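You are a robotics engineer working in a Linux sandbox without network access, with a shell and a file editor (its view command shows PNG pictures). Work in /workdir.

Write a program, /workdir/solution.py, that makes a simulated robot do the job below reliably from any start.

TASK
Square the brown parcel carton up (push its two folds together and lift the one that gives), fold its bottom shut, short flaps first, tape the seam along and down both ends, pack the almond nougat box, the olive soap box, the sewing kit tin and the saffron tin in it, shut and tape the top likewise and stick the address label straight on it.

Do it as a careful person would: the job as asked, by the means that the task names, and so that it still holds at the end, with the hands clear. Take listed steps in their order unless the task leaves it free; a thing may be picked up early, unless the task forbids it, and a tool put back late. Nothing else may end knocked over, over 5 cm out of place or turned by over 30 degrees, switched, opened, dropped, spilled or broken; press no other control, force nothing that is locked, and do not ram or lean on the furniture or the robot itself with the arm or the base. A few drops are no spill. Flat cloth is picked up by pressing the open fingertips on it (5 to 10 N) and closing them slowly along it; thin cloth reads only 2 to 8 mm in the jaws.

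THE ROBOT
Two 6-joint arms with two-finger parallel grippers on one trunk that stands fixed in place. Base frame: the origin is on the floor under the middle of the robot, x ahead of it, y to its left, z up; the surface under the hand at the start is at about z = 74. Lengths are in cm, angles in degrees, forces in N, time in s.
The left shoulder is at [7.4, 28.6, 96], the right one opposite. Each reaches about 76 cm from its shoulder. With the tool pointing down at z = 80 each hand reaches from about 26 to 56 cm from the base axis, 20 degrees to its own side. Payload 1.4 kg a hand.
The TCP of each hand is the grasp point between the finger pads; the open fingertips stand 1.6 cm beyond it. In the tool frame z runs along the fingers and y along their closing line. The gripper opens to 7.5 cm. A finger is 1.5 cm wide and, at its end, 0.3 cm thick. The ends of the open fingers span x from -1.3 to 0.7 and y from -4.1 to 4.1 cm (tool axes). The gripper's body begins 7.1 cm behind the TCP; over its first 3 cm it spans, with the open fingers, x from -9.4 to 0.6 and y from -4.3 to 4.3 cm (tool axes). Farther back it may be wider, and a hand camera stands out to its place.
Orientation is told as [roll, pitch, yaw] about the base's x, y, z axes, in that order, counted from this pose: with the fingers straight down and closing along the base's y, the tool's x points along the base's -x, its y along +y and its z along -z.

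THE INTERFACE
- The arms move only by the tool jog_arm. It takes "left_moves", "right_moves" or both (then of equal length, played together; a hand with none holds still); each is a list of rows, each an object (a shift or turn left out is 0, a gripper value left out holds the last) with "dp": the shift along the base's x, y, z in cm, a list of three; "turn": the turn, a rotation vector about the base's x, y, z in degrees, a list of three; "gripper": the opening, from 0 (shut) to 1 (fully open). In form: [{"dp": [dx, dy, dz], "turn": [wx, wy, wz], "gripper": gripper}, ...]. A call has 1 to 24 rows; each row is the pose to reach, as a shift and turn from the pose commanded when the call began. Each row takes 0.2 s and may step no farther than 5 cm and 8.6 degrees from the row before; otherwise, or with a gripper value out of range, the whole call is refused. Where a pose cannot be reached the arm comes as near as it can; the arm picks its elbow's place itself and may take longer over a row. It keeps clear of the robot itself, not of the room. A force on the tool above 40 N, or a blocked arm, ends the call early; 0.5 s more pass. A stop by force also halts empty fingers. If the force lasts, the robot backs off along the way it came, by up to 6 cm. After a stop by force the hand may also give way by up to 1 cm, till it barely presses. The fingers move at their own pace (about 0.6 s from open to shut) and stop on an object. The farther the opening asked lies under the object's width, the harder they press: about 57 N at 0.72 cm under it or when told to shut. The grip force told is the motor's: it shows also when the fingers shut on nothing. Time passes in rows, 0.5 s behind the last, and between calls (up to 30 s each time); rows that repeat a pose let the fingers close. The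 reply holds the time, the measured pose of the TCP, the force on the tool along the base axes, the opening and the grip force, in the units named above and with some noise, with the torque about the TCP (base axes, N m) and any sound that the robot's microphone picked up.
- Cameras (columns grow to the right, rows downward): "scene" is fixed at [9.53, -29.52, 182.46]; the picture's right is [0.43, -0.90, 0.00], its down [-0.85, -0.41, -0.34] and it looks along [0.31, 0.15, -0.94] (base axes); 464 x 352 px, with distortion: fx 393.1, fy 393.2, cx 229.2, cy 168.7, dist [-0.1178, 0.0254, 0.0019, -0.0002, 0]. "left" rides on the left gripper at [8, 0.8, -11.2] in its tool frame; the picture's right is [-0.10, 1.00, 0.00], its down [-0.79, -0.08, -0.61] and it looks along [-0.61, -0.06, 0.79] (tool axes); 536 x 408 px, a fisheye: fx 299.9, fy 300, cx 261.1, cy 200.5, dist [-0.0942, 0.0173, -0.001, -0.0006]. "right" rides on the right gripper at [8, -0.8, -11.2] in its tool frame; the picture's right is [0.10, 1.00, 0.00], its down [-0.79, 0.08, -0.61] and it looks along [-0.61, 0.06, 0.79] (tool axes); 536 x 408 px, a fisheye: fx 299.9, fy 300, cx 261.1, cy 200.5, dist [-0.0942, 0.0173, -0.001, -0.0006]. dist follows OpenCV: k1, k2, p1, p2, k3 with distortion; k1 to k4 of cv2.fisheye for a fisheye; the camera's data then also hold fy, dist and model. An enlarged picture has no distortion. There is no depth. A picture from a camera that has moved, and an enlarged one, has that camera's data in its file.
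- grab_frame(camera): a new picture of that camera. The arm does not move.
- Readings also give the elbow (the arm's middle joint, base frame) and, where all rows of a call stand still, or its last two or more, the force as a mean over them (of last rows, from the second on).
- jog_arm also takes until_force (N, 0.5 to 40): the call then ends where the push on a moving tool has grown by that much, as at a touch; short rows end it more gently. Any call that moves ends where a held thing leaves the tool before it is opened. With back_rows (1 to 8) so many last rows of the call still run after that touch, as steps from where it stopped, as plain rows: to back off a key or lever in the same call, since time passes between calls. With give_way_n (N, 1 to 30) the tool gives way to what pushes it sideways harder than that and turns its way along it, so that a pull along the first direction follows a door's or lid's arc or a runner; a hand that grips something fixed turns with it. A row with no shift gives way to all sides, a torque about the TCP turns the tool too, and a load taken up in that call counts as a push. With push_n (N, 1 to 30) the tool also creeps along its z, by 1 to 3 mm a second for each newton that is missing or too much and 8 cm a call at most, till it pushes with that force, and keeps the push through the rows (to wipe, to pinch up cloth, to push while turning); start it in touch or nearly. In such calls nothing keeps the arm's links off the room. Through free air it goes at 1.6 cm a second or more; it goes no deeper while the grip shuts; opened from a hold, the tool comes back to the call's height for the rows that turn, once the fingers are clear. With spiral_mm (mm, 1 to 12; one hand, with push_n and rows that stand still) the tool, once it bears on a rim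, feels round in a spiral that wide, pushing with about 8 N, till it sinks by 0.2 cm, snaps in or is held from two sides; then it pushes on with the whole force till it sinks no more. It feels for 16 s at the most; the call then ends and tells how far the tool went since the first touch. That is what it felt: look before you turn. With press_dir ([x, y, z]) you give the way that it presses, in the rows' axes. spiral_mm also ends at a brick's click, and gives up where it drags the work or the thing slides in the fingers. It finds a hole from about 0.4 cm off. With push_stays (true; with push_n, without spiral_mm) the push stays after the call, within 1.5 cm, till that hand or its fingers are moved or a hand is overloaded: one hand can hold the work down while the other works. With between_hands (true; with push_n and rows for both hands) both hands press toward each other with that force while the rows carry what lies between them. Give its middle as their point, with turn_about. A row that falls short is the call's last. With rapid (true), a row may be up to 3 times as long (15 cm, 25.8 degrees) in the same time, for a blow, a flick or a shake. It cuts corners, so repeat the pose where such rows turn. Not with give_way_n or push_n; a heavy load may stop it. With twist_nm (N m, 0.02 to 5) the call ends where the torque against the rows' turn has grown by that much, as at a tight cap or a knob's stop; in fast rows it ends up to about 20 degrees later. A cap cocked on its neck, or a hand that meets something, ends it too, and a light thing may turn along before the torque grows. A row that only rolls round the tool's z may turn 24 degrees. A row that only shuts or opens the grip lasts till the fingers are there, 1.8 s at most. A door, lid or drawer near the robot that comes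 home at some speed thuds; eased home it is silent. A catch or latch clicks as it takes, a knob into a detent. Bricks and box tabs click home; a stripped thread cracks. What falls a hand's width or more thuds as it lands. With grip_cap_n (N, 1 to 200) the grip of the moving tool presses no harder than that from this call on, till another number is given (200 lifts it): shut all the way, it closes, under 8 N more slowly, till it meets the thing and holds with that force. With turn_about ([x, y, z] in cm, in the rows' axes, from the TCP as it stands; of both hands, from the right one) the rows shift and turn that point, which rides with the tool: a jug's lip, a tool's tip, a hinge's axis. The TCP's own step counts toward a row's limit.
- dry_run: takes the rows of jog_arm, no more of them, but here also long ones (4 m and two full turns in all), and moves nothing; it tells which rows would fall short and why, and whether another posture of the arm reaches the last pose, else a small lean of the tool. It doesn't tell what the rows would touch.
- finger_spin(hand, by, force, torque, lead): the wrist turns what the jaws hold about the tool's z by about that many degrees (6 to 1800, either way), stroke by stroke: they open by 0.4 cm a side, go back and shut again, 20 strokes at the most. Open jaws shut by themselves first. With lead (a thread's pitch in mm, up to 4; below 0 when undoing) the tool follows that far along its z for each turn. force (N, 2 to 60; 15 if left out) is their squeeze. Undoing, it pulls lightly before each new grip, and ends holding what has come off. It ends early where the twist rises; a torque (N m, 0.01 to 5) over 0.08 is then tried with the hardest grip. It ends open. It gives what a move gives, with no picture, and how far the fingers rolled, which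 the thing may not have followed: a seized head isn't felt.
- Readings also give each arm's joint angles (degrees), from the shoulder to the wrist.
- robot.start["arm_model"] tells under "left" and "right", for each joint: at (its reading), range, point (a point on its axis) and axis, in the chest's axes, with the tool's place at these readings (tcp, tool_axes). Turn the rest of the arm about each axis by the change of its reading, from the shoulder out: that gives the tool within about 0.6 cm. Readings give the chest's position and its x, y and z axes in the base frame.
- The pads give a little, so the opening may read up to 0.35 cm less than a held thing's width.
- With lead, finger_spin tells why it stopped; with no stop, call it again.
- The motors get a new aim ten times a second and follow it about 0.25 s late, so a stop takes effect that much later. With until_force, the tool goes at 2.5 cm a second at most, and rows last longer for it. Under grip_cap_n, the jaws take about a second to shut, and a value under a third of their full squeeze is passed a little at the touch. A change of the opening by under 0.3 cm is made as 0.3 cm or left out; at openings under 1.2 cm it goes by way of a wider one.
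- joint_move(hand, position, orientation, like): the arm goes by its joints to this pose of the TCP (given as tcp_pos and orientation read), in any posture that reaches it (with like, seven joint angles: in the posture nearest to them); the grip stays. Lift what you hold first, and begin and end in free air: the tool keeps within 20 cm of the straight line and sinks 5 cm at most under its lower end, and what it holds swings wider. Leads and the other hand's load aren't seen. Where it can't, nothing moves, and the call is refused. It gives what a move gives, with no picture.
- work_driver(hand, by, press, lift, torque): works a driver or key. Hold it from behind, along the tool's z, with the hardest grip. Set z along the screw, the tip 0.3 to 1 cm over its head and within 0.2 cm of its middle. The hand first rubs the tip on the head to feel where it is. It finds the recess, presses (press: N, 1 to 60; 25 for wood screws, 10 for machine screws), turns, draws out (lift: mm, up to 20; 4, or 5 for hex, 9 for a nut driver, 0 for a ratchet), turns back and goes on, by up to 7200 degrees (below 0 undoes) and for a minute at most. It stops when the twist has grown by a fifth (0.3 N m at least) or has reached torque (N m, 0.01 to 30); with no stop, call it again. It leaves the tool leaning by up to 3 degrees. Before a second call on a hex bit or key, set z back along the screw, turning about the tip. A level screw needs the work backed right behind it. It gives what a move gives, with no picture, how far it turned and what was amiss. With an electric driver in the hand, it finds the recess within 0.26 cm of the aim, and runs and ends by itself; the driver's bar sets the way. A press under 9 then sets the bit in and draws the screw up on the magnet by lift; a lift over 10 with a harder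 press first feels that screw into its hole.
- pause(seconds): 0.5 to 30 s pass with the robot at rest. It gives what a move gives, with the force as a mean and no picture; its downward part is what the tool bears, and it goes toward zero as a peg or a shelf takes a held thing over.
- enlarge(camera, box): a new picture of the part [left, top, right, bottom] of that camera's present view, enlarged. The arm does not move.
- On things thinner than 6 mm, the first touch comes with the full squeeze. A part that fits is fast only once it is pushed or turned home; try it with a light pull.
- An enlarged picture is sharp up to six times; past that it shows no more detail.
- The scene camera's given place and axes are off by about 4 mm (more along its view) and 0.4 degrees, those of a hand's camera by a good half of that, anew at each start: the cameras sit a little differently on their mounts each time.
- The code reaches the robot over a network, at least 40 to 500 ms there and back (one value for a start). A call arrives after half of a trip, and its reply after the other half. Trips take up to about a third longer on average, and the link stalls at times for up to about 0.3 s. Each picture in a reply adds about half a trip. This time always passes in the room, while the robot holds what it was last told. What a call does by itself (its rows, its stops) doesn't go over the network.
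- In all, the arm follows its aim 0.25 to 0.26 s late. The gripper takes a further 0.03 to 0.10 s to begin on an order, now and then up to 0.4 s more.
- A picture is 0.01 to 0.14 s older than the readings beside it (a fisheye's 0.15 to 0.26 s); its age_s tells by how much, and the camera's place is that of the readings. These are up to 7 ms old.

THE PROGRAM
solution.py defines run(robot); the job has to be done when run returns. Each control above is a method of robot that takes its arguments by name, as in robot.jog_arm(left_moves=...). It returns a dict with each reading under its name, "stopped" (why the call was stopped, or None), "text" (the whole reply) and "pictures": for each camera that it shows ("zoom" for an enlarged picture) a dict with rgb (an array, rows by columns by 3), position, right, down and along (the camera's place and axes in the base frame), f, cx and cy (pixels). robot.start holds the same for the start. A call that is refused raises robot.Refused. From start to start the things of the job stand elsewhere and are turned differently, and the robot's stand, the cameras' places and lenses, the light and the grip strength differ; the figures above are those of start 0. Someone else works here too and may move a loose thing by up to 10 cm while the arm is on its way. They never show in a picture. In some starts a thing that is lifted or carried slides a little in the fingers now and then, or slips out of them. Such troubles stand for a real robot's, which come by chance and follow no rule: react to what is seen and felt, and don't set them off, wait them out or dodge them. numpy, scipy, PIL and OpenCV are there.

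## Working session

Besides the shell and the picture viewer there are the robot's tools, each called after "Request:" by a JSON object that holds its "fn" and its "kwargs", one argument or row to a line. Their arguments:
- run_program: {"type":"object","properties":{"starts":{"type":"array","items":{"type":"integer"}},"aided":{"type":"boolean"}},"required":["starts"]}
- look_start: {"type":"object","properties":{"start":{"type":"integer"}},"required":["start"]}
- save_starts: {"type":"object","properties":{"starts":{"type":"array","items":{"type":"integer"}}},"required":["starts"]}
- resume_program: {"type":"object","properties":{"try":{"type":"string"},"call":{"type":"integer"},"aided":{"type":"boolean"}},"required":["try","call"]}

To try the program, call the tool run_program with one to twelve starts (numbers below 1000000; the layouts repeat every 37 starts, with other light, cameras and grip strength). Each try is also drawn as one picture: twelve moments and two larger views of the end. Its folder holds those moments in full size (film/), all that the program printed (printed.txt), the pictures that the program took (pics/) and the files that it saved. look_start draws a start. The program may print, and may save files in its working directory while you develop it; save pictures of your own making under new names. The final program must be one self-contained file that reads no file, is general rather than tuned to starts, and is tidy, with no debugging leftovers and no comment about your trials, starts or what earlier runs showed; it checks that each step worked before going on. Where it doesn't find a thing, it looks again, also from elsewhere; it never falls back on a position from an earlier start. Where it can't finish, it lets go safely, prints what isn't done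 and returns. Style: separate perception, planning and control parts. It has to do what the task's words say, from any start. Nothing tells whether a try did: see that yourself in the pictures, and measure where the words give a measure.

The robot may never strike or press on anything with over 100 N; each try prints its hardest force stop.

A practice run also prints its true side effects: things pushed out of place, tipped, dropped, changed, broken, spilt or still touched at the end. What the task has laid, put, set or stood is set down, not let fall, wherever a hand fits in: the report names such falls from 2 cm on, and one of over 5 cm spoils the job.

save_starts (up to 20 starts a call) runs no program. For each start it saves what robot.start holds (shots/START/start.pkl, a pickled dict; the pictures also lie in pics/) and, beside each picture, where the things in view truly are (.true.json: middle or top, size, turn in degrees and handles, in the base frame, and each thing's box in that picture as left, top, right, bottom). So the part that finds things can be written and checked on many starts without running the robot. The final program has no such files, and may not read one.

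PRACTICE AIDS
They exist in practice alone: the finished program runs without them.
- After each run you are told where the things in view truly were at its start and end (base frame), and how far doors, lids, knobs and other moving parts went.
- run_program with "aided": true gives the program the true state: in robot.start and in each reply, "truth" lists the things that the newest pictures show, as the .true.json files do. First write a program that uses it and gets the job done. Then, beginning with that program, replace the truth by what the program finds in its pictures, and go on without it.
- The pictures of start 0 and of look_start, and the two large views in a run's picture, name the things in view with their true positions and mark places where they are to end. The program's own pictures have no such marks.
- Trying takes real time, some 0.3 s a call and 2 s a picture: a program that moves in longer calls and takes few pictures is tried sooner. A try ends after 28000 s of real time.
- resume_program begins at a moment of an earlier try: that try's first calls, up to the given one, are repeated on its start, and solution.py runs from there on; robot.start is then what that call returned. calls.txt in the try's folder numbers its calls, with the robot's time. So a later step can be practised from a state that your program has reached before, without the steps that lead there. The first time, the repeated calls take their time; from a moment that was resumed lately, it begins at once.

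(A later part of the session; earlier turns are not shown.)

```bash
cd /workdir; cat prog/d_strokes.py
```

```text
def around(room, carton, without=(), balls=None):
    """Obstacles with the carton at another place or folded otherwise."""
    return Obstacles(room.blocks(("carton", *without)) + carton.blocks(without), balls)


def tool_options(yaw=0.0, lean=10.0, side=0.0):
    """Tool orientations as (cost, rotation); the nearer to the one named, the cheaper."""
    return [(abs(dy) / 120 + abs(dl) / 80 + abs(ds) / 80, down(yaw + dy, lean + dl, side + ds))
            for dy in (0, -15, 15, -30, 30, -50, 50, -75, 75) for dl in (0, -15, 15, 30, 45)
            for ds in (0, -10, 10, -25, 25, -45, 45) if abs(side + ds) <= 65 and lean + dl <= 80]


CAMERA_PLACE = vec(8, 0, -11.2)


def viewing(target, distance, bearing, pitch, pan=0.0):
    """TCP pose whose camera sees the target, past the fingertips, from this distance, bearing and pitch."""
    along = heading(bearing) * cosd(pitch) - EZ * sind(pitch)
    R = down(bearing + pan, 72 - pitch)
    return pose(np.asarray(target, float) - distance * along - R @ CAMERA_PLACE, R)


def plan_viewing(room, hand, target, distance, pitch=65, bearing=None):
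    """A pose for looking at the target that the arm can take, from as near this pitch and bearing as may be."""
    obstacles = Obstacles(room.blocks())
    bearing = yaw_of(target - ARM_FOOT[hand]) if bearing is None else bearing
    options = [(abs(turn) / 60 + abs(steeper) / 30 + abs(pan) / 50, (bearing + turn, pitch + steeper, pan))
               for turn in (0, -15, 15, -30, 30, -45, 45) for steeper in (0, -10, 10, -20, -30) for pan in (0, -20, 20, -40, 40)]
    return viewing(target, distance, *best_of(Body(hand, 7.5), options, lambda view: [(viewing(target, distance, *view), obstacles)], 2.5)[0])


# --------------------------------------------------------------------------------------
# Squaring the flat carton up
# --------------------------------------------------------------------------------------

def opened(left, angle):
    """The right fold of a carton that lies with its left fold here and is opened by this angle."""
    return left + vec(0, -24 - 17 * cosd(angle), 17 * sind(angle) + 0.5)


def reaching(hand, point, yaw=0.0, side=0.0, least=6.0):
    """Fingers as nearly down as the arm allows with its fingertips at this point."""
    leans = least + np.arange(0, 54, 2.0)
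    spares = [min(reach(hand, tip_at(point, down(yaw, lean, side))), 9.0) for lean in leans]
    return down(yaw, leans[np.argmax(spares)], side)


def squeezing(left, right, force, yaw=0.0, leans=(0, 0), down_forces=(2, 0)):
    """Commands that push the folds at these points together."""
    way, commands = unit(right - left), {}
    for hand, fold, lean, bearing in zip(HANDS, (left, right), leans, down_forces):
        point = fold + 0.4 * MIRROR[hand] * way
        T = tip_at(point, reaching(hand, point, yaw, MIRROR[hand] * lean))
        commands[hand] = pressing(hand, T, -MIRROR[hand] * force * way - bearing * EZ, point)
    return commands


def beside_folds(flat, offset, z):
    """Poses with the fingertips just outside the flat carton's folds, off their middles by offset."""
    left = apply(flat, (offset, FLAT / 2 + 1.3, z))
    return squeezing(left, left - (FLAT + 2.6) * flat[:3, 1], 0, yaw_of(flat[:3, 0]), down_forces=(0, 0))


def plan_fold_hold(room, flat):
    """How far off the middle of the folds the fingers find most room."""
    obstacles = Obstacles(room.blocks(("table", "flat")))
    return max((0, -1.5, 1.5, -3, 3), key=lambda offset: -abs(offset) / 6 + min(1.0, *(
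        margin(Body(hand), [(T, obstacles)]) for hand, T in beside_folds(flat, offset, 0).items())))


def unfolding(left, angle, force):
    """Commands that follow the carton as it opens; the right hand ends by pressing its corner over."""
    right = opened(left, angle)
    way = unit(right - left)
    behind = left + 0.4 * EY + np.interp(angle, (35, 50), (0, 1.3)) * EZ
    R = reaching("right", right, 0, np.interp(angle, (28, 50, 100, 150), (-8, 3, -35, -35)), 8 + min(angle, 100) / 10)
    return {"left": pressing("left", tip_at(behind, reaching("left", behind, 0, -np.interp(angle, (40, 100), (29, 48)))),
                             force * way - np.interp(angle, (30, 40), (1.5, 0)) * EZ, behind),
            "right": pressing("right", pose(right - R @ vec(-0.3, 0.6, 0), R),
                              -force * way - np.interp(angle, (80, 100), (0, 3)) * EZ, right)}


def squaring_places(room):
    """Where the left fold lies while the carton is popped open, and while it is pressed over."""
    obstacles = Obstacles(room.blocks(("table", "flat")))

    def rating(x, y, outline):
        section = np.vstack([np.linspace(a, b, 6) for a, b in zip(outline, outline[1:])])
        balls = np.array([(x + dx, y + dy, TABLE + z, 0) for dy, z in section for dx in np.linspace(-13.5, 13.5, 7)])
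        return min(obstacles.gap(balls), 2.5) - max(room.near_edge + 6 - x, 0)

    xs, ys = np.arange(34.0, 50), np.arange(-12.0, 24)
    over, popping = [(12, 12), (0, 0), (-24, 0), (-34, 12)], [(9, 5), (4, 0), (0, 0), (-24, 0), (-42, 6)]
    x, end = max(itertools.product(xs, ys), key=lambda p: rating(*p, over) - abs(p[0] - 43) / 8 - abs(p[1] - 12) / 15)
    start = max(ys[ys < end + 9], key=lambda y: rating(x, y, popping) - abs(y - 18) / 15)
    return vec(x, start, TABLE), vec(x, end, TABLE)


# --------------------------------------------------------------------------------------
# Moving the carton
# --------------------------------------------------------------------------------------

def glide(carton, place, count):
    """The carton on its way to another place, always just on the table."""
    return [carton.moved(between) for between in np.linspace(carton.place, place, count)]


def flap_hold(carton, slant, along, flip, tip=0.0, off=0.0):
    """TCP pose at the far upper flap; the hand may slant along the flap and tip outward from it."""
    R = rot(EY, tip) @ tool_axes(-cosd(slant) * EZ - sind(slant) * EY, flip * EX)
    return carton.flap_frame("far", 0) @ pose((0, along, FLAP - 2.3 - max(tip, 0) / 30 + off), R)


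def plan_carry(room, cartons):
    """The hand that holds the far flap, and its poses before, at and after these placings of the carton."""
    obstacles = [around(room, carton) for carton in cartons]
    tilts = [carton.place[3] for carton in cartons]

    def poses(grip, first, last):
        tips = [max(first + tilts[0] - tilt, 0) + last * max(tilt / 30 - 2, 0) for tilt in tilts]
        return ([flap_hold(cartons[0], *grip, tips[0], 5.0)] + [flap_hold(c, *grip, tip) for c, tip in zip(cartons, tips)]
                + [flap_hold(cartons[-1], *grip, last, 6.0)])

    options = [(abs(slant) / 150 + abs(along) / 12 + first / 150 - last / 40, ((slant, along, flip), first, last))
               for slant in range(-60, 61, 10) for along in (0, 3, -3) for flip in (1, -1)
               for first in ((12, 24, 36) if tilts[0] < 45 else (0,)) for last in (0, -12)]
    choice, _ = best_of(Body("right", 6.0), options,
                        lambda choice: list(zip(poses(*choice), [obstacles[0], *obstacles, obstacles[-1]])), 1.4)
    return poses(*choice)


def end_hold(hand, R, middle, yaw, force, out=0.0):
    """Command that sets the shut fingertips on an end wall. The hand turns half as far as the carton."""
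    inward = MIRROR[hand] * heading(yaw + 90)
    point = middle - inward * (LONG / 2 + 0.1 + out)
    return pressing(hand, touching(point, rot(EZ, yaw / 2) @ R, inward), force * inward + 0.04 * force * EZ, point)


def plan_end_holds(room, stations):
    """A function for both hands' commands that hold the carton by its ends at these (middle, carton) stations."""
    obstacles = [around(room, carton) for _, carton in stations]
    axes = {hand: best_of(Body(hand, tips=False), tool_options(0, 10, MIRROR[hand] * 55), lambda R: [
        (end_hold(hand, R, middle, carton.yaw, 0, out), each)
        for (middle, carton), each in zip(stations, obstacles) for out in (0, 3)], 1.2)[0] for hand in HANDS}
    return lambda *station: {hand: end_hold(hand, axes[hand], *station) for hand in HANDS}


def outline(carton):
    """Balls along the edges of the carton's walls and flaps."""
    return np.vstack([placed(T, np.array([(0, a * half[1], b * half[2], 0) for a in np.linspace(-1, 1, 7) for b in (-1, 1)]))
                      for T, half in carton.blocks()])


def free_place(room, carton, room_wanted):
    """The place near this carton's that leaves it this much room on the table."""
    obstacles, balls = Obstacles(room.blocks(("table", "carton"))), outline(carton)

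    def rating(shift):
        overhang = max(room.near_edge + 9 - carton.place[0] - shift[0], 0)
        return min(obstacles.gap(balls + vec(*shift, 0, 0)), room_wanted) - overhang - np.hypot(*shift) / 5

    return carton.place + vec(*max(itertools.product(range(-6, 7), repeat=2), key=rating), 0, 0)


# --------------------------------------------------------------------------------------
# Folding flaps
# --------------------------------------------------------------------------------------

def crease_force(side, angle, rest=-5.0):
    """The force near a flap's tip that bends it to this angle, if left alone it stands at rest."""
    torque = np.interp(angle, (12, 90), (2.1, 2.45)) * (LONG + SHORT - SIDES[side][1])
    return torque * np.clip((angle - rest) / (17 if rest < 10 else 28), 0, 1) / np.interp(angle, (50, 100), (7.2, 6.3))


def pointing(carton, side, turn, skew, lean):
    """Tool orientation at a flap: turned about the fingers, skewed along the crease and leaning inward."""
    inward = -carton.outward(side)
    return rot(np.cross(inward, EZ), lean) @ rot(inward, skew) @ down(yaw_of(inward) + turn)


def creasing(carton, hand, side, style, angle, force=0.0, low=False):
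    """Command to press on a flap at this angle, near its tip or low. The style is an early and a late pointing."""
    early, late = np.reshape(style, (2, 3))
    turn, skew, lean = early + np.interp(angle, (15, 85), (0, 1)) * (late - early)
    lean -= np.interp(angle, (90, 150), (0, max(lean - 12, 0)))
    frame = carton.flap_frame(side, angle)
    point = apply(frame, (CARD / 2, 0, 4.0 if low else np.interp(angle, (50, 100), (7.2, 6.3))))
    T = touching(point, pointing(carton, side, turn, skew, lean), -frame[:3, 0])
    return pressing(hand, T, -force * frame[:3, 0] + 0.3 * (0 < angle < 80) * frame[:3, 2], point)


def plan_creasing(room, sides, first, last, spread):
    """A style for each hand with which the two fold their flaps from one angle to the other.

    If the right hand begins with its fingers spread, both of them have to meet the flap."""
    carton = room.carton
    stations = [(first, False), (max(first, 5), first < 0), (15, False)] + [(a, False) for a in np.linspace(50, last, 4)]
    blocks = [room.blocks(sides.values() if angle > 0 else ()) for angle, _ in stations]

    def cost(hand, style):
        flank = apply(inv(carton.flap_frame(sides[hand], 5)) @ creasing(carton, hand, sides[hand], 2 * style, 5, 0, True),
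                      finger_balls(0, False)[:, :3])
        rubs = np.maximum(0.3 - flank[flank[:, 2] < FLAP + 1, 0], 0).max(initial=0)
        return abs(style[0]) / 200 + abs(style[1]) / 90 + (45 - style[2]) / 120 + 2 * rubs

    styles = list(itertools.product(range(-100, 101, 20), (0, -12, 12, -25, 25, -40, 40), (45, 35, 22)))
    options, plans = {hand: [(cost(hand, style), style) for style in styles] for hand in HANDS}, []
    options["right"] = [option for option in options["right"] if not (spread and any(option[1][:2]))]
    for order in (HANDS, HANDS[::-1]):
        beyond = -2.5 * SIDES[sides[order[0]]][0]
        parting = placed(carton.T, np.array([(*beyond + along * np.cross(beyond, EZ) + (TOP + up) * EZ, 0)
                                             for along in range(-3, 4) for up in range(6, 21, 2)]))
        chosen, least, balls = {}, 99.0, [parting] * len(stations)
        for hand in order:
            def poses(style, share):
                return [creasing(carton, hand, sides[hand], style, angle, share * crease_force(sides[hand], angle), low)
                        for angle, low in stations]

            def stroke(style, part):
                return list(zip(poses(style, 0.25), obstacles))[part] + list(zip(poses(style, 1), fellows))[part]

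            body, obstacles = Body(hand, tips=False), [Obstacles(each) for each in blocks]
            fellows = [Obstacles(room.things["table"], each) for each in balls]
            early = best_of(body, options[hand], lambda style: stroke(2 * style, slice(3)))[0]
            lates = [(abs(turn) / 250 + abs(turn - early[0]) / 300 + abs(skew) / 90 + abs(35 - lean) / 150, early + (turn, skew, lean))
                     for turn in range(early[0] - 60, early[0] + 61, 20) for skew in (0, -12, 12, -25, 25) for lean in (45, 35, 15, 0)]
            chosen[hand], spare = best_of(body, lates, lambda style: stroke(style, slice(3, None)))
            least, balls = min(least, spare + (hand == order[0])), [body.at(T) for T in poses(chosen[hand], 1)]
        plans.append((least, chosen))
    return max(plans, key=lambda plan: plan[0])[1]


def twisting(carton, side, grip, angle, torque=0.0, off=0.0):
    """Command for the right hand to pinch a long flap from the carton's right end and turn it in."""
    slant, along, lever = grip
    frame = carton.flap_frame(side, angle)
    out, up, on = frame[:3, 0], frame[:3, 2], carton.T[:3, 1]
    R = tool_axes(sind(slant) * on - cosd(slant) * up, out if side == "near" else -out)
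    T = pose(frame[:3, 3] + along * on + lever * up, R) @ pose((0, 0, -off))
    return exerting("right", T, [(torque * out, frame[:3, 3]), (-torque * out, frame[:3, 3] + up)])


def plan_twisting(room, side, last, balls):
    """The grip on a long flap that keeps the right hand clear of the room and of the left arm."""
    obstacles = Obstacles(room.blocks((side,)), balls)
    options = [(abs(slant - 60) / 100 + abs(along + 7) / 10 + (6 - lever) / 6, (slant, along, lever))
               for slant in range(40, 91, 10) for along in (-6, -8, -10) for lever in (6, 5, 4)]
    return best_of(Body("right", 2.0), options, lambda grip: [
        (twisting(room.carton, side, grip, angle, off=off), obstacles)
        for angle, off in ((0, 6), (0, 0), (30, 0), (last, 0), (0.6 * last, 6))], 2.0)[0]


def holding(carton, style, force=0.0):
    """Command for the left hand to keep the left short flap under the long ones."""
    frame = carton.flap_frame("left", 100)
    return pushing("left", apply(frame, (CARD / 2, 0, style[3])), pointing(carton, "left", *style[:3]), -frame[:3, 0], force)


def plan_holding(room, last):
    """The style of that hold which leaves most room to the long flaps as they are turned in."""
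    stages = [around(room, room.carton.folded(near=angle, far=angle), ("left", "right")) for angle in (0, 30, last)]
    options = [(abs(turn) / 200 + abs(skew) / 100 + abs(lean - 35) / 100 + (6 - lever) / 8, (turn, skew, lean, lever))
               for turn in range(-60, 61, 15) for skew in (0, -10, 10) for lean in (10, 20, 35, 45, 55) for lever in (6, 4.5)]
    return best_of(Body("left", tips=False), options, lambda style: [(holding(room.carton, style), each) for each in stages])[0]


# --------------------------------------------------------------------------------------
# Taping. The tape runs along the carton's -y: up the first wall, over the top, down the last wall
# --------------------------------------------------------------------------------------

UPRIGHT_GRIP = pose((-10.8, -1.7, -1.2), rot(EY, -9))


def at_handle(point, yaw, lean=0.0, force=0.0):
    """Command for the left hand at the gun's handle, leaning at least this far and bearing this force."""
    return pressing("left", pose(point, reaching("left", point - EZ, yaw, 0, lean)), force * EZ)


# Stations of the roller: (along, drop below the top, face, the gun's tilt, force, distance off the surface)
FIRST_WALL, ON_TOP, LAST_WALL = -90, 0, 90
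SIGHTINGS = [(END, 0, ON_TOP, 47, 0, 9), (0, 0, ON_TOP, 0, 0, 9), (1 - END, 0, ON_TOP, -43, 0, 8)]
ABOVE_FIRST, BEFORE_FIRST = (-END, -3, FIRST_WALL, -43, 0, 2.5), (-END, 5.5, FIRST_WALL, -43, 0, 2.5)
BEFORE_LAST = (END, 3.2, LAST_WALL, 47, 0, 2)
UP_FIRST_WALL = [(-END, 5.5, FIRST_WALL, -43, 5), (-END, 0.5, FIRST_WALL, -43, 5)]
ONTO_TOP = [(-END, -1, FIRST_WALL, -42, 4), (-END, -2.5, FIRST_WALL, -38, 1), (-11.3, 0, ON_TOP, -34, 0, 1), (-11.3, 0, ON_TOP, -32, 6)]
FIRST_HALF = [(-3, 0, ON_TOP, -22, 6)]
SECOND_HALF = [(3, 0, ON_TOP, 5, 6), (9, 0, ON_TOP, 36, 6), (END - 0.6, 0, ON_TOP, 45, 5)]
OFF_TOP = [(END, 0, ON_TOP, 47, 0, 0.5), (END, -1.5, LAST_WALL, 47, 0, 2)]
DOWN_LAST_WALL = [(END, 3.2, LAST_WALL, 47, 5), (END, 0.9, LAST_WALL, 47, 5), (END, 5.5, LAST_WALL, 47, 5)]
CUT = [(END, 5, LAST_WALL, 26, 4), (END, 4, LAST_WALL, 28, 0, 2.5), (END, -9, LAST_WALL, 15, 0, 2.5)]
FIRST_LEG = [BEFORE_FIRST, UP_FIRST_WALL[0], ONTO_TOP[0], ONTO_TOP[-1], *FIRST_HALF]
LAST_LEG = [*FIRST_HALF, *SECOND_HALF, OFF_TOP[-1], BEFORE_LAST, DOWN_LAST_WALL[-1], CUT[-1]]


def seam_station(carton, along, drop, face, tilt, force=0.0, off=0.0):
    """Gun pose with the roller on the seam's line, and the force with which it presses there."""
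    ahead = -carton.T[:3, 1]
    normal = cosd(face) * EZ + sind(face) * ahead
    centre = apply(carton.T, (0, -along, TOP - drop)) + (ROLLER_RADIUS + off) * normal
    x, y = -cosd(tilt) * EZ - sind(tilt) * ahead, -cosd(tilt) * ahead + sind(tilt) * EZ
    return pose(centre, np.column_stack([x, y, np.cross(x, y)])) @ pose(-ROLLER), -force * normal


def rolling(carton, grip, *station):
    """Command for the left hand, which holds the gun with this grip, to press the roller on at a station."""
    gun, push = seam_station(carton, *station)
    return exerting("left", gun @ grip, [(GUN_WEIGHT * EZ, apply(gun, GUN_MIDDLE)), (push, apply(gun, ROLLER))])


def seam_hold(carton, along, style, force=0.0, off=0.0):
    """Command for the open right hand to press both long flaps down."""
    turn, lean = style
    R = rot(carton.T[:3, 0], lean) @ down(carton.yaw + 90 + turn)
    return pushing("right", apply(carton.T, (0, -along, TOP + off)), R, -EZ, force)


def edge_hold(carton, along, R, force=0.0, off=0.0):
    """Command for the shut right hand to hold the carton down beside the tape."""
    return pushing("right", apply(carton.T, (SHORT / 2 - 2, -along, TOP + off)), R, -EZ, force)


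def gun_arm(grip):
    return Body("left", HANDLE_WIDTH, placed(inv(grip), GUN_BODY), tips=False)


def gun_sweep(carton, grip, stations):
    """Balls of the left arm and the gun at these stations, and of the arm as it is commanded there."""
    gun, bare = gun_arm(grip), Body("left", HANDLE_WIDTH, tips=False)
    return np.vstack([gun.at(seam_station(carton, *station)[0] @ grip) for station in stations]
                     + [bare.at(rolling(carton, grip, *station)) for station in stations])


def plan_taping(room, carton, grip):
    """How the right hand holds the shut carton for the first and for the last leg of the tape."""
    first, last = (Obstacles(room.blocks(("carton",)), gun_sweep(carton, grip, leg)) for leg in (FIRST_LEG, LAST_LEG))
    options = [(abs(along - 3) / 8 + abs(lean - 30) / 80 + abs(turn) / 400, (along, (turn, lean)))
               for along in (1, 3, 5, 7) for lean in (0, 15, 30, 45) for turn in (0, 180)]
    seam = best_of(Body("right", 7.5), options, lambda hold: [
        (seam_hold(carton, *hold, force, off), first) for force, off in ((0, 8), (0, 0), (12, 0))])[0]
    options = [(cost + abs(along) / 12, (along, R)) for along in (0, -4, 4, 7) for cost, R in tool_options(20, 20, 45)]
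    edge = best_of(Body("right"), options, lambda hold: [
        (edge_hold(carton, *hold, force, off), last) for force, off in ((0, 3), (0, 0), (12, 0))])[0]
    return seam, edge


def work_spot(room, lower):
    """Where the carton, with its lower flaps as given, has most room to be folded and taped."""
    gripping = block(room.poses["gun"] @ pose(HANDLE + 14 * EZ), (20, 11, 20))
    standing = Obstacles(room.blocks(("table", "carton")) + [gripping])
    taping, arm = Obstacles(room.blocks(("carton", "gun"))), gun_arm(UPRIGHT_GRIP)
    edges = outline(Carton((0, 0, 0, 90), 60, lower))
    ends = (BEFORE_FIRST, UP_FIRST_WALL[0], ABOVE_FIRST, OFF_TOP[-1], BEFORE_LAST, DOWN_LAST_WALL[-1], CUT[-1])
    holds = ((0, down(30, 20, 65)), (7, down(30, 40, 30)))

    def spares(place):
        yield standing.gap(placed(level(*place[:2], 0, place[2]), edges)) - 0.5
        carton = Carton(place, 90, lower)
        for station in ends:
            yield margin(arm, [(seam_station(carton, *station)[0] @ UPRIGHT_GRIP, taping)]) - 0.5
            yield reach("left", rolling(carton, UPRIGHT_GRIP, *station)) / 3
        if lower:
            yield 1 + min(reach("right", T) for T in stowing(carton, *SLOTS[SEWING])) / 4
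        sweep = gun_sweep(carton, UPRIGHT_GRIP, ends[3:6])
        yield 1 + max(arms_gap(sweep, Body("right").at(edge_hold(carton, *hold, 12))) for hold in holds)

    def cost(place):
        x, y, yaw, _ = place
        overhang = max(room.near_edge + 13 - x, 0)
        return overhang / 3 + abs(x - 42) / 8 + max(x - 44, 0) / 8 + abs(y - 2) / 20 + abs(yaw + 46) / 40

    score, best = -99.0, None
    for place in sorted(itertools.product(range(37, 50), range(-10, 13), range(-61, -30, 3), [90]), key=cost):
        rating = 1.5 - cost(place)
        if rating <= score:
            break
        for spare in spares(place):
            rating = min(rating, spare - cost(place))
            if rating <= score:
                break
        if rating > score:
            score, best = rating, vec(*place)
    return best


# --------------------------------------------------------------------------------------
# Packing: two stacks, which leave the right short flap room to be folded well over
# --------------------------------------------------------------------------------------

# Where the hand lets go in the carton (across, along, above the floor, lean), and how far off its middle it may hold the good
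SLOTS = {NOUGAT: (-4.0, 1.7, 0, 16), SOAP: (3.8, 1.7, 0, 16), SEWING: (-3.8, 1.9, 2.6, 15), SAFFRON: (3.7, 1.7, 3.4, 15)}
HOLDS = {NOUGAT: (0, -1, -2, -3), SOAP: (0, 1, -1, -2), SEWING: (0, -1, -2), SAFFRON: (0, -1)}


def good_grip(good, size, along, lean, turn=0.0, tilt=0.0):
    """TCP pose at a good, off its middle by along; the hand may be turned against it and tilted sideways."""
    frame = good @ pose((0, 0, 2.0 - size[2] / 2), rot(EZ, 180 * (abs(turn) > 90))) @ pose((0, along, 0))
    return frame @ pose(R=rot(EZ, wrap(turn, 180)) @ rot(EY, tilt) @ down(90, lean))


def stowing(carton, across, along, height, lean):
    """TCP poses above, on the way to and at a slot. The hand enters amid the flaps, tilted away from the wall."""
    amid = 0.17 * lean - 0.9
    return [carton.T @ pose((x, y, z + 3.35 - WALL / 2), rot(EY, -14 * np.sign(across)) @ down(90, tipped))
            for x, y, z, tipped in ((0.4 * across, 2, 20.5, 28), (0.4 * across, amid, 12, lean),
                                    (0.7 * across, amid, 6 + height / 2, lean), (across, along, 3.5 + height * 0.7, lean),
                                    (across, along, height, lean))]


def plan_fetching(room, name):
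    """Poses above and at a good with a grip that suits its slot."""
    size, good, obstacles = GOODS[name], room.poses[name], Obstacles(room.blocks((name, "table")))
    options = [(rank / 8 + abs(more) / 40 + abs(tilt) / 25 + abs(wrap(turn, 180)) / 40, (along, SLOTS[name][3] + more, turn, tilt))
               for rank, along in enumerate(HOLDS[name]) for more in (0, 10, -10, -18, 20, 30)
               for turn in (0, 180, 25, -25, 155, -155) for tilt in (0, -12, 12)]

    def fetching(choice):
        return [shifted(good_grip(good, size, *choice), up * EZ) for up in (6.5, 0)]

    return fetching(best_of(Body("right", 7.5), options, lambda choice: [(T, obstacles) for T in fetching(choice)], 1.0)[0])


# --------------------------------------------------------------------------------------
# Labelling
# --------------------------------------------------------------------------------------

def label_grip(label, turn, flip, pitch, twist=0.0):
    """TCP pose with the jaws above and below the label's free end, from its right side by turn."""
    R = rot(EY, pitch) @ rot(EX, -twist) @ tool_axes(heading(turn), flip * EZ)
    return label @ tip_at((1.5 - LABEL[0] / 2, -1.5 * sind(turn), 0), R)


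def label_place(carton, side):
    """Where the label is to lie: on a long flap, along the seam."""
    return carton.T @ pose((side * (SHORT - LABEL[1] - 1.6) / 2, 0, TOP + CARD), rot(EZ, -90))


def laying(place, turn, flip, pitch, twist, height):
    """TCP pose with the label's far end at its place and the pinched end this high."""
    length = LABEL[0] - 1.5
    ahead = length - math.sqrt(length ** 2 - min(height, 7) ** 2)
    return label_grip(place @ pose((ahead, 0, height)), turn, flip, pitch, twist)


def plan_labelling(room):
    """A grip (turn, flip) on the label, the hand's tilt at the feeder, and the flap and the tilt for laying it."""
    label, body, obstacles, plans = room.poses["label"], Body("left", 4.5), Obstacles(room.blocks()), []
    for grip in itertools.product((0, 20, 35, 50, 65), (1, -1)):
        options = [(pitch / 45 + abs(twist) / 30, (pitch, twist)) for pitch in (0, 10, 20, 30, 40) for twist in (0, 10, 20)]
        tilt, first = best_of(body, options, lambda tilt: [
            (shifted(label_grip(label, *grip, *tilt), up * EZ - back * label[:3, 0]), obstacles) for up, back in ((0.5, 2), (0.5, 4), (11, 0))], 1.0)
        options = [(abs(pitch - 30) / 60 + abs(twist) / 20 + side / 10, (side, pitch, twist))
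                   for side in (-1, 1) for pitch in (20, 30, 40, 50) for twist in (0, 10)]
        lay, last = best_of(Body("left", 1.0, tips=False), options, lambda lay: [
            (laying(label_place(room.carton, lay[0]), *grip, *lay[1:], height), obstacles) for height in (9, 1.2)], 0.8)
        plans.append((min(first, 1.0) + 3 * min(last, 0.2) - tilt[0] / 45 - tilt[1] / 30 - grip[0] / 200, grip, tilt, lay))
    return max(plans)[1:]


def smoothing(place, R, x, y, force=0.0, off=0.0):
    """Command for the shut right hand to press on the label at this point of it."""
    return pushing("right", apply(place, (x, y, off)), R, -EZ, force)


def plan_smoothing(room, place, balls):
    """The right hand's orientation for pressing the label on while the left hand still holds its end."""
    beside, alone = Obstacles(room.blocks(), balls), Obstacles(room.blocks())
    return best_of(Body("right", tips=False), tool_options(20, 15, 25), lambda R: [
        (smoothing(place, R, 9, 0, 0, 6), beside), (smoothing(place, R, 3.5, 0), beside),
        (smoothing(place, R, -4.5, 3), alone), (smoothing(place, R, -4.5, -3), alone)], 1.0)[0]
```

```bash
cd /workdir; cat prog/d_plan.py prog/e_control.py
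```

```text
# ======================================================================================
# Planning: the robot is a set of balls, the room a set of blocks
# ======================================================================================

FINGER_END = np.array([(x, y, 1.6) for x in (-1.3, 0.7) for y in (-0.3, 0.3)])
FINGER = ((1.6, -1.3, 0.2), (0.0, -1.8, 0.6), (-1.5, -2.5, 1.2), (-3.5, -4.5, 1.8), (-5.5, -7.3, 2.4))  # z, x, thickness
HAND_BODY = np.array(
    [(x, y, -8.6, 1.5) for x in (-7.9, -4.4, -0.9) for y in (-2.8, 0, 2.8)]
    + [(x, y, -7.2, 0.1) for x in (-9.3, -7, -4.4, -2, 0.5) for y in (-4.2, 4.2)]
    + [(-9.3, y, -7.2, 0.1) for y in (-2, 0, 2)]
    + [(-4.4, 0, -12.5, 3.7), (-4.4, 0, -16.6, 3.7), (1, 0, -12, 1.7), (4, 0, -12, 1.5), (8, 0, -11.7, 2.0)])
WRIST_BODY = np.array([(7.4, 0, 6.5, 3.0), (0, 0, 0, 3.7)] + [(9.8, y, z, 0.5) for y in (-2.4, 2.4) for z in (6.5, 9)])
UPPER_ARM_BODY = np.array([(0, 0, z, 4.2) for z in (0, 7, 14, 20, 26.4)])
FOREARM_BODY = np.array([(x, 0, 6, 3.7) for x in (3, 7, 11, 15, 20, 24.5)])


def finger_balls(opening, tips):
    return np.array([(x, side * (opening / 2 + thick), z, 0.1) for z, back, thick in FINGER[0 if tips else 2:]
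                     for x in (0.6, back / 2, back) for side in (-1, 1)])


class Body:
    """One arm with its hand at some opening, and whatever it holds (balls in the tool frame)."""

    def __init__(self, hand, opening=0.0, held=None, tips=True):
        self.hand = hand
        self.tool = np.vstack([finger_balls(opening, tips), HAND_BODY] + ([] if held is None else [held]))

    def at_joints(self, q):
        _, shoulder, elbow, pitch, _, tcp = arm_frames(self.hand, q)
        return np.vstack([placed(tcp, self.tool), placed(pitch, WRIST_BODY), placed(elbow, FOREARM_BODY),
                          placed(shoulder, UPPER_ARM_BODY)])

    def at(self, T):
        return self.at_joints(joints_for(self.hand, T)[0])


class Obstacles:
    """Blocks, and the balls of the other arm, to keep clear of."""

    def __init__(self, blocks, balls=None):
        self.middles = np.array([T[:3, 3] for T, _ in blocks])
        self.axes = np.array([T[:3, :3] for T, _ in blocks])
        self.halves = np.array([half for _, half in blocks])
        self.balls = balls

    def gap(self, balls):
        d = np.abs((balls[None, :, :3] - self.middles[:, None]) @ self.axes) - self.halves[:, None]
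        least = (np.linalg.norm(np.maximum(d, 0), axis=2) + np.minimum(d.max(axis=2), 0) - balls[:, 3]).min()
        return least if self.balls is None else min(least, arms_gap(balls, self.balls))


def arms_gap(A, B):
    return (cdist(A[:, :3], B[:, :3]) - A[:, 3:] - B[:, 3]).min() - 1.0


def margin(body, stroke, enough=-99.0):
    """The least room (cm) that a stroke of (pose, obstacles) leaves to them and to the arm's limits."""
    solved = [joints_for(body.hand, T) for T, _ in stroke]
    least = min(spare for _, spare in solved) / 4
    for (q, _), (_, obstacles) in zip(solved, stroke):
        if least < enough:
            break
        least = min(least, obstacles.gap(body.at_joints(q)))
    return least


def best_of(body, options, stroke, ample=1.5):
    """Of (cost, choice) options the choice whose stroke leaves most room for the least cost, and that room."""
    score, found = -99.0, (None, -99.0)
    for cost, choice in sorted(options, key=lambda option: option[0]):
        if ample - cost <= score:
            break
        room = margin(body, stroke(choice), score + cost)
        if min(room, ample) - cost > score:
            score, found = min(room, ample) - cost, (choice, room)
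    return found


def touching(point, R, push):
    """TCP pose with the foremost corner of the shut fingertips, along push, at this point."""
    ahead = FINGER_END @ (R.T @ np.asarray(push, float))
    weight = np.exp(6 * (ahead - ahead.max()) / np.linalg.norm(push))
    return pose(np.asarray(point, float) - R @ (weight @ FINGER_END / weight.sum()), R)


def tip_at(point, R):
    return pose(np.asarray(point, float) - R @ FINGER_END.mean(axis=0), R)


def pushing(hand, point, R, push, force):
    """Command that has the shut fingertips push along push with this force at this point."""
    return pressing(hand, touching(point, R, push), force * unit(push), point)


def joint_line(qa, qb, every):
    n = max(1, math.ceil(np.abs((qb - qa) * vec(1.6, 1.5, 1.2, 1, 1, 0.8)).max() / every))
    return [qa + (qb - qa) * k / n for k in range(1, n + 1)]


def rest_pose(hand):
    """Folded up, where the arm hides little of the table."""
    return pose((24, 29, 108), down(0, 30)) if hand == "left" else pose((18, -50, 106), down(-55, 30))


def within_reach(hand, T, spare=0.5):
    """A pose near this one, rather turned than shifted, that keeps the joints this far within their limits."""
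    if reach(hand, T) > 0.6 * spare:
        return T
    nears = [T]
    for _ in range(8):
        q = joints_for(hand, pose(T[:3, 3], nears[-1][:3, :3]))[0]
        nears.append(arm_frames(hand, np.clip(q, JOINT_LOW + spare, JOINT_HIGH - spare))[-1])
    return min(nears[1:], key=lambda near: np.dot(apart(near, T), (1, 0.12)))


def route(body, A, B, obstacles):
    """Joint way points from A to B through free air, and the room by which the way falls short."""
    hand = body.hand
    poses = [A, B]
    for T in (A, B):
        back = T @ pose((0, 0, -7))
        poses += [within_reach(hand, each, 5) for each in (back, shifted(back, 10 * EZ), *(shifted(T, up * EZ) for up in (6, 13, 22)))]
    side = -MIRROR[hand]
    poses += [rest_pose(hand)] + [pose((x, side * y, z), down(side * (y - 30), lean))
                                  for x, y, z, lean in ((36, 28, 100, 10), (38, 26, 112, 55), (42, 8, 112, 55))]
    solved = [joints_for(hand, T) for T in poses]
    nodes = [np.clip(q, JOINT_LOW, JOINT_HIGH) for k, (q, spare) in enumerate(solved) if k < 2 or spare > 1]
    ends = [(T[:3, 3], obstacles.gap(body.at_joints(q))) for T, q in zip((A, B), nodes)]

    def lack(qa, qb):
        worst = 0.0
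        for q in joint_line(qa, qb, 4.0):
            tcp = arm_frames(hand, q)[-1][:3, 3]
            wanted = min([2.5] + [gap - 0.4 + 0.12 * np.linalg.norm(tcp - p) for p, gap in ends])
            worst = max(worst, wanted - obstacles.gap(body.at_joints(q)))
        return worst

    lacks = {}
    costs = np.array([[np.abs(qa - qb).max() + 0.3 * np.abs(qa - qb).sum() + 5 for qb in nodes] for qa in nodes])
    while True:
        before = dijkstra(costs, indices=0, return_predecessors=True)[1]
        way = [1]
        while way[0] != 0:
            way.insert(0, before[way[0]])
        edges = list(zip(way, way[1:]))
        unknown = [edge for edge in edges if edge not in lacks]
        if not unknown:
            return [nodes[k] for k in way], max(lacks[edge] for edge in edges)
        for i, j in unknown:
            lacks[i, j] = lacks[j, i] = lack(nodes[i], nodes[j])
            costs[i, j] = costs[j, i] = costs[i, j] + 400 * lacks[i, j] + 1000 * (lacks[i, j] > 1)


# ======================================================================================
# Control
# ======================================================================================

class Failure(Exception):
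    """A step could not be done."""


def other(hand):
    return HANDS[hand == "left"]


def together(commands):
    """A list of commands for both hands as a way for each."""
    return {hand: [command[hand] for command in commands] for hand in commands[0]}


class Arms:
    """Moves the two arms and keeps track of what they were last told."""

    def __init__(self, robot, room):
        self.robot, self.room = robot, room
        self.state = dict(robot.start)
        self.aim = {hand: self.at(hand) for hand in HANDS}
        self.held = dict.fromkeys(HANDS)
        self.weight = dict.fromkeys(HANDS)
        self.rests = {hand: rest_pose(hand) for hand in HANDS}
        self.heard = []

    def at(self, hand):
        R = Rotation.from_euler("xyz", self.state[hand + "_orientation"], degrees=True).as_matrix()
        return pose(self.state[hand + "_tcp_pos"], R @ TOOL_DOWN)

    def fingertip(self, hand):
        return apply(self.at(hand), FINGER_END.mean(axis=0))

    def span(self):
        return np.linalg.norm(self.fingertip("left") - self.fingertip("right"))

    def opening(self, hand):
        return self.state[hand + "_opening"]

    def force(self, hand):
        return vec(*self.state[hand + "_ft_force"])

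    def body(self, hand, opening=None, tips=True):
        return Body(hand, self.opening(hand) if opening is None else opening, self.held[hand], tips)

    def obstacles(self, hand=None, without=()):
        """The room and, if a hand is named, the other arm as it stands."""
        balls = None if hand is None else self.body(other(hand)).at(self.at(other(hand)))
        return Obstacles(self.room.blocks(without), balls)

    def call(self, name, **arguments):
        reply = getattr(self.robot, name)(**arguments)
        self.state.update(reply)
        self.heard += [sound.strip() for sound in (reply.get("heard") or "").split(",") if sound.strip()]
        return reply

    def look(self, camera):
        return Camera(self.call("grab_frame", camera=camera)["pictures"][camera])

    def enlarge(self, camera, box):
        return Camera(self.call("enlarge", camera=camera, box=[int(b) for b in box])["pictures"]["zoom"])

    def wait(self, seconds):
        while seconds >= 0.5:
            self.call("pause", seconds=min(seconds, 30))
            seconds -= 30

    def bearing(self, hand, T, loads=()):
        """The command that holds the hand at T with what it carries, and with these further loads."""
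        carried = [] if self.weight[hand] is None else [(self.weight[hand][0] * EZ, apply(T, self.weight[hand][1]))]
        return exerting(hand, T, carried + list(loads))

    def play(self, rows, grip=None, **options):
        """Send rows of poses, as many for each hand. Returns None, or why the arms stopped short."""
        for first in range(0, len(next(iter(rows.values()))), 24):
            moves = {}
            for hand, poses in rows.items():
                A = self.aim[hand]
                jaws = {"gripper": grip[hand] / 7.5} if grip and hand in grip else {}
                moves[hand + "_moves"] = [dict(dp=(T[:3, 3] - A[:3, 3]).tolist(),
                                               turn=rotvec(T[:3, :3] @ A[:3, :3].T).tolist(), **jaws)
                                          for T in poses[first:first + 24]]
            reply = self.call("jog_arm", **moves, **options)
            stop = reply["stopped"] or next((key for key in reply if "out of reach" in key), None)
            for hand, poses in rows.items():
                self.aim[hand] = self.bearing(hand, self.at(hand)) if stop else poses[first:first + 24][-1]
            if stop:
                return stop
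        return None

    def move(self, ways, step=3.0, turn=6.0, hold=1, grip=None, **options):
        """Go through way points, a list for each hand, on straight lines and in step with each other."""
        rows = {hand: [] for hand in ways}
        last = {hand: self.aim[hand] for hand in ways}
        for k in range(max(len(way) for way in ways.values())):
            goal = {hand: within_reach(hand, way[min(k, len(way) - 1)]) for hand, way in ways.items()}
            count = max(1, *(math.ceil(max(d / step, a / turn) - 1e-6) for d, a in
                             (apart(last[hand], goal[hand]) for hand in ways)))
            for hand in ways:
                rows[hand] += [blend(last[hand], goal[hand], (i + 1) / count) for i in range(count)]
            last = goal
        return self.play({hand: rows[hand] + [last[hand]] * hold for hand in ways}, grip, **options)

    def grip(self, hand, opening, force=200, hold=2):
        self.move({hand: [self.aim[hand]]}, hold=hold, grip={hand: opening}, grip_cap_n=force)

    def holds(self, hand, width):
        """Whether the jaws stand as they would on a thing this wide."""
        return max(width - 0.45, width / 2) < self.opening(hand) < width + 0.45

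    def park(self, *hands):
        goals = {hand: self.rests[hand] for hand in hands or HANDS if apart(self.aim[hand], self.rests[hand])[0] > 2}
        if goals:
            self.travel(goals)

    def travel(self, goals, grip=None, without=()):
        """Bring hands to these poses through free air, round whatever is in the way."""
        for attempt in range(3):
            stop = None
            for ways in self.schedule(goals, grip or {}, without):
                ways = {hand: [self.bearing(hand, arm_frames(hand, q)[-1]) for q in way] for hand, way in ways.items()}
                slow = any(self.weight[hand] for hand in ways)
                stop = stop or self.move(ways, step=3.5 if slow else 4.8, turn=5.0 if slow else 7.5, grip=grip)
            if stop is None or all(np.less(apart(self.at(hand), T), (2, 6)).all() for hand, T in goals.items()):
                return self.true_up(goals)
        raise Failure("an arm cannot get to where it is needed")

    def true_up(self, goals):
        """In free air: take up what the readings still differ from these poses."""
        gaps = {hand: apart(self.at(hand), T) for hand, T in goals.items()}
        astray = [hand for hand, (distance, angle) in gaps.items() if distance > 0.7 or angle > 2.5]
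        for hand in astray:
            self.aim[hand] = self.bearing(hand, self.at(hand))
        if astray:
            self.move({hand: [self.bearing(hand, goals[hand])] for hand in astray})

    def schedule(self, goals, grip, without):
        """Joint rows for the hands: together if they stay apart, else one after the other."""
        bodies = {hand: self.body(hand, max(self.opening(hand), grip.get(hand, 0))) for hand in HANDS}
        blocks, plans = self.room.blocks(without), []
        for order in itertools.permutations(goals):
            stands, ways, worst = {hand: self.at(hand) for hand in HANDS}, {}, 0.0
            for hand in order:
                obstacles = Obstacles(blocks, bodies[other(hand)].at(stands[other(hand)]))
                nodes, lack = route(bodies[hand], stands[hand], goals[hand], obstacles)
                ways[hand] = [q for qa, qb in zip(nodes, nodes[1:]) for q in joint_line(qa, qb, 6.5)]
                stands[hand], worst = goals[hand], max(worst, lack)
            plans.append((worst, ways))
            if worst < 0.3:
                break
        ways = min(plans, key=lambda plan: plan[0])[1]
        if len(ways) == 2:
            count = max(len(way) for way in ways.values())
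            even = {hand: [way[math.ceil((k + 1) * len(way) / count) - 1] for k in range(count)]
                    for hand, way in ways.items()}
            if all(arms_gap(bodies["left"].at_joints(a), bodies["right"].at_joints(b)) > 2
                   for a, b in zip(even["left"], even["right"])):
                return [even]
        return [{hand: way} for hand, way in ways.items()]
```

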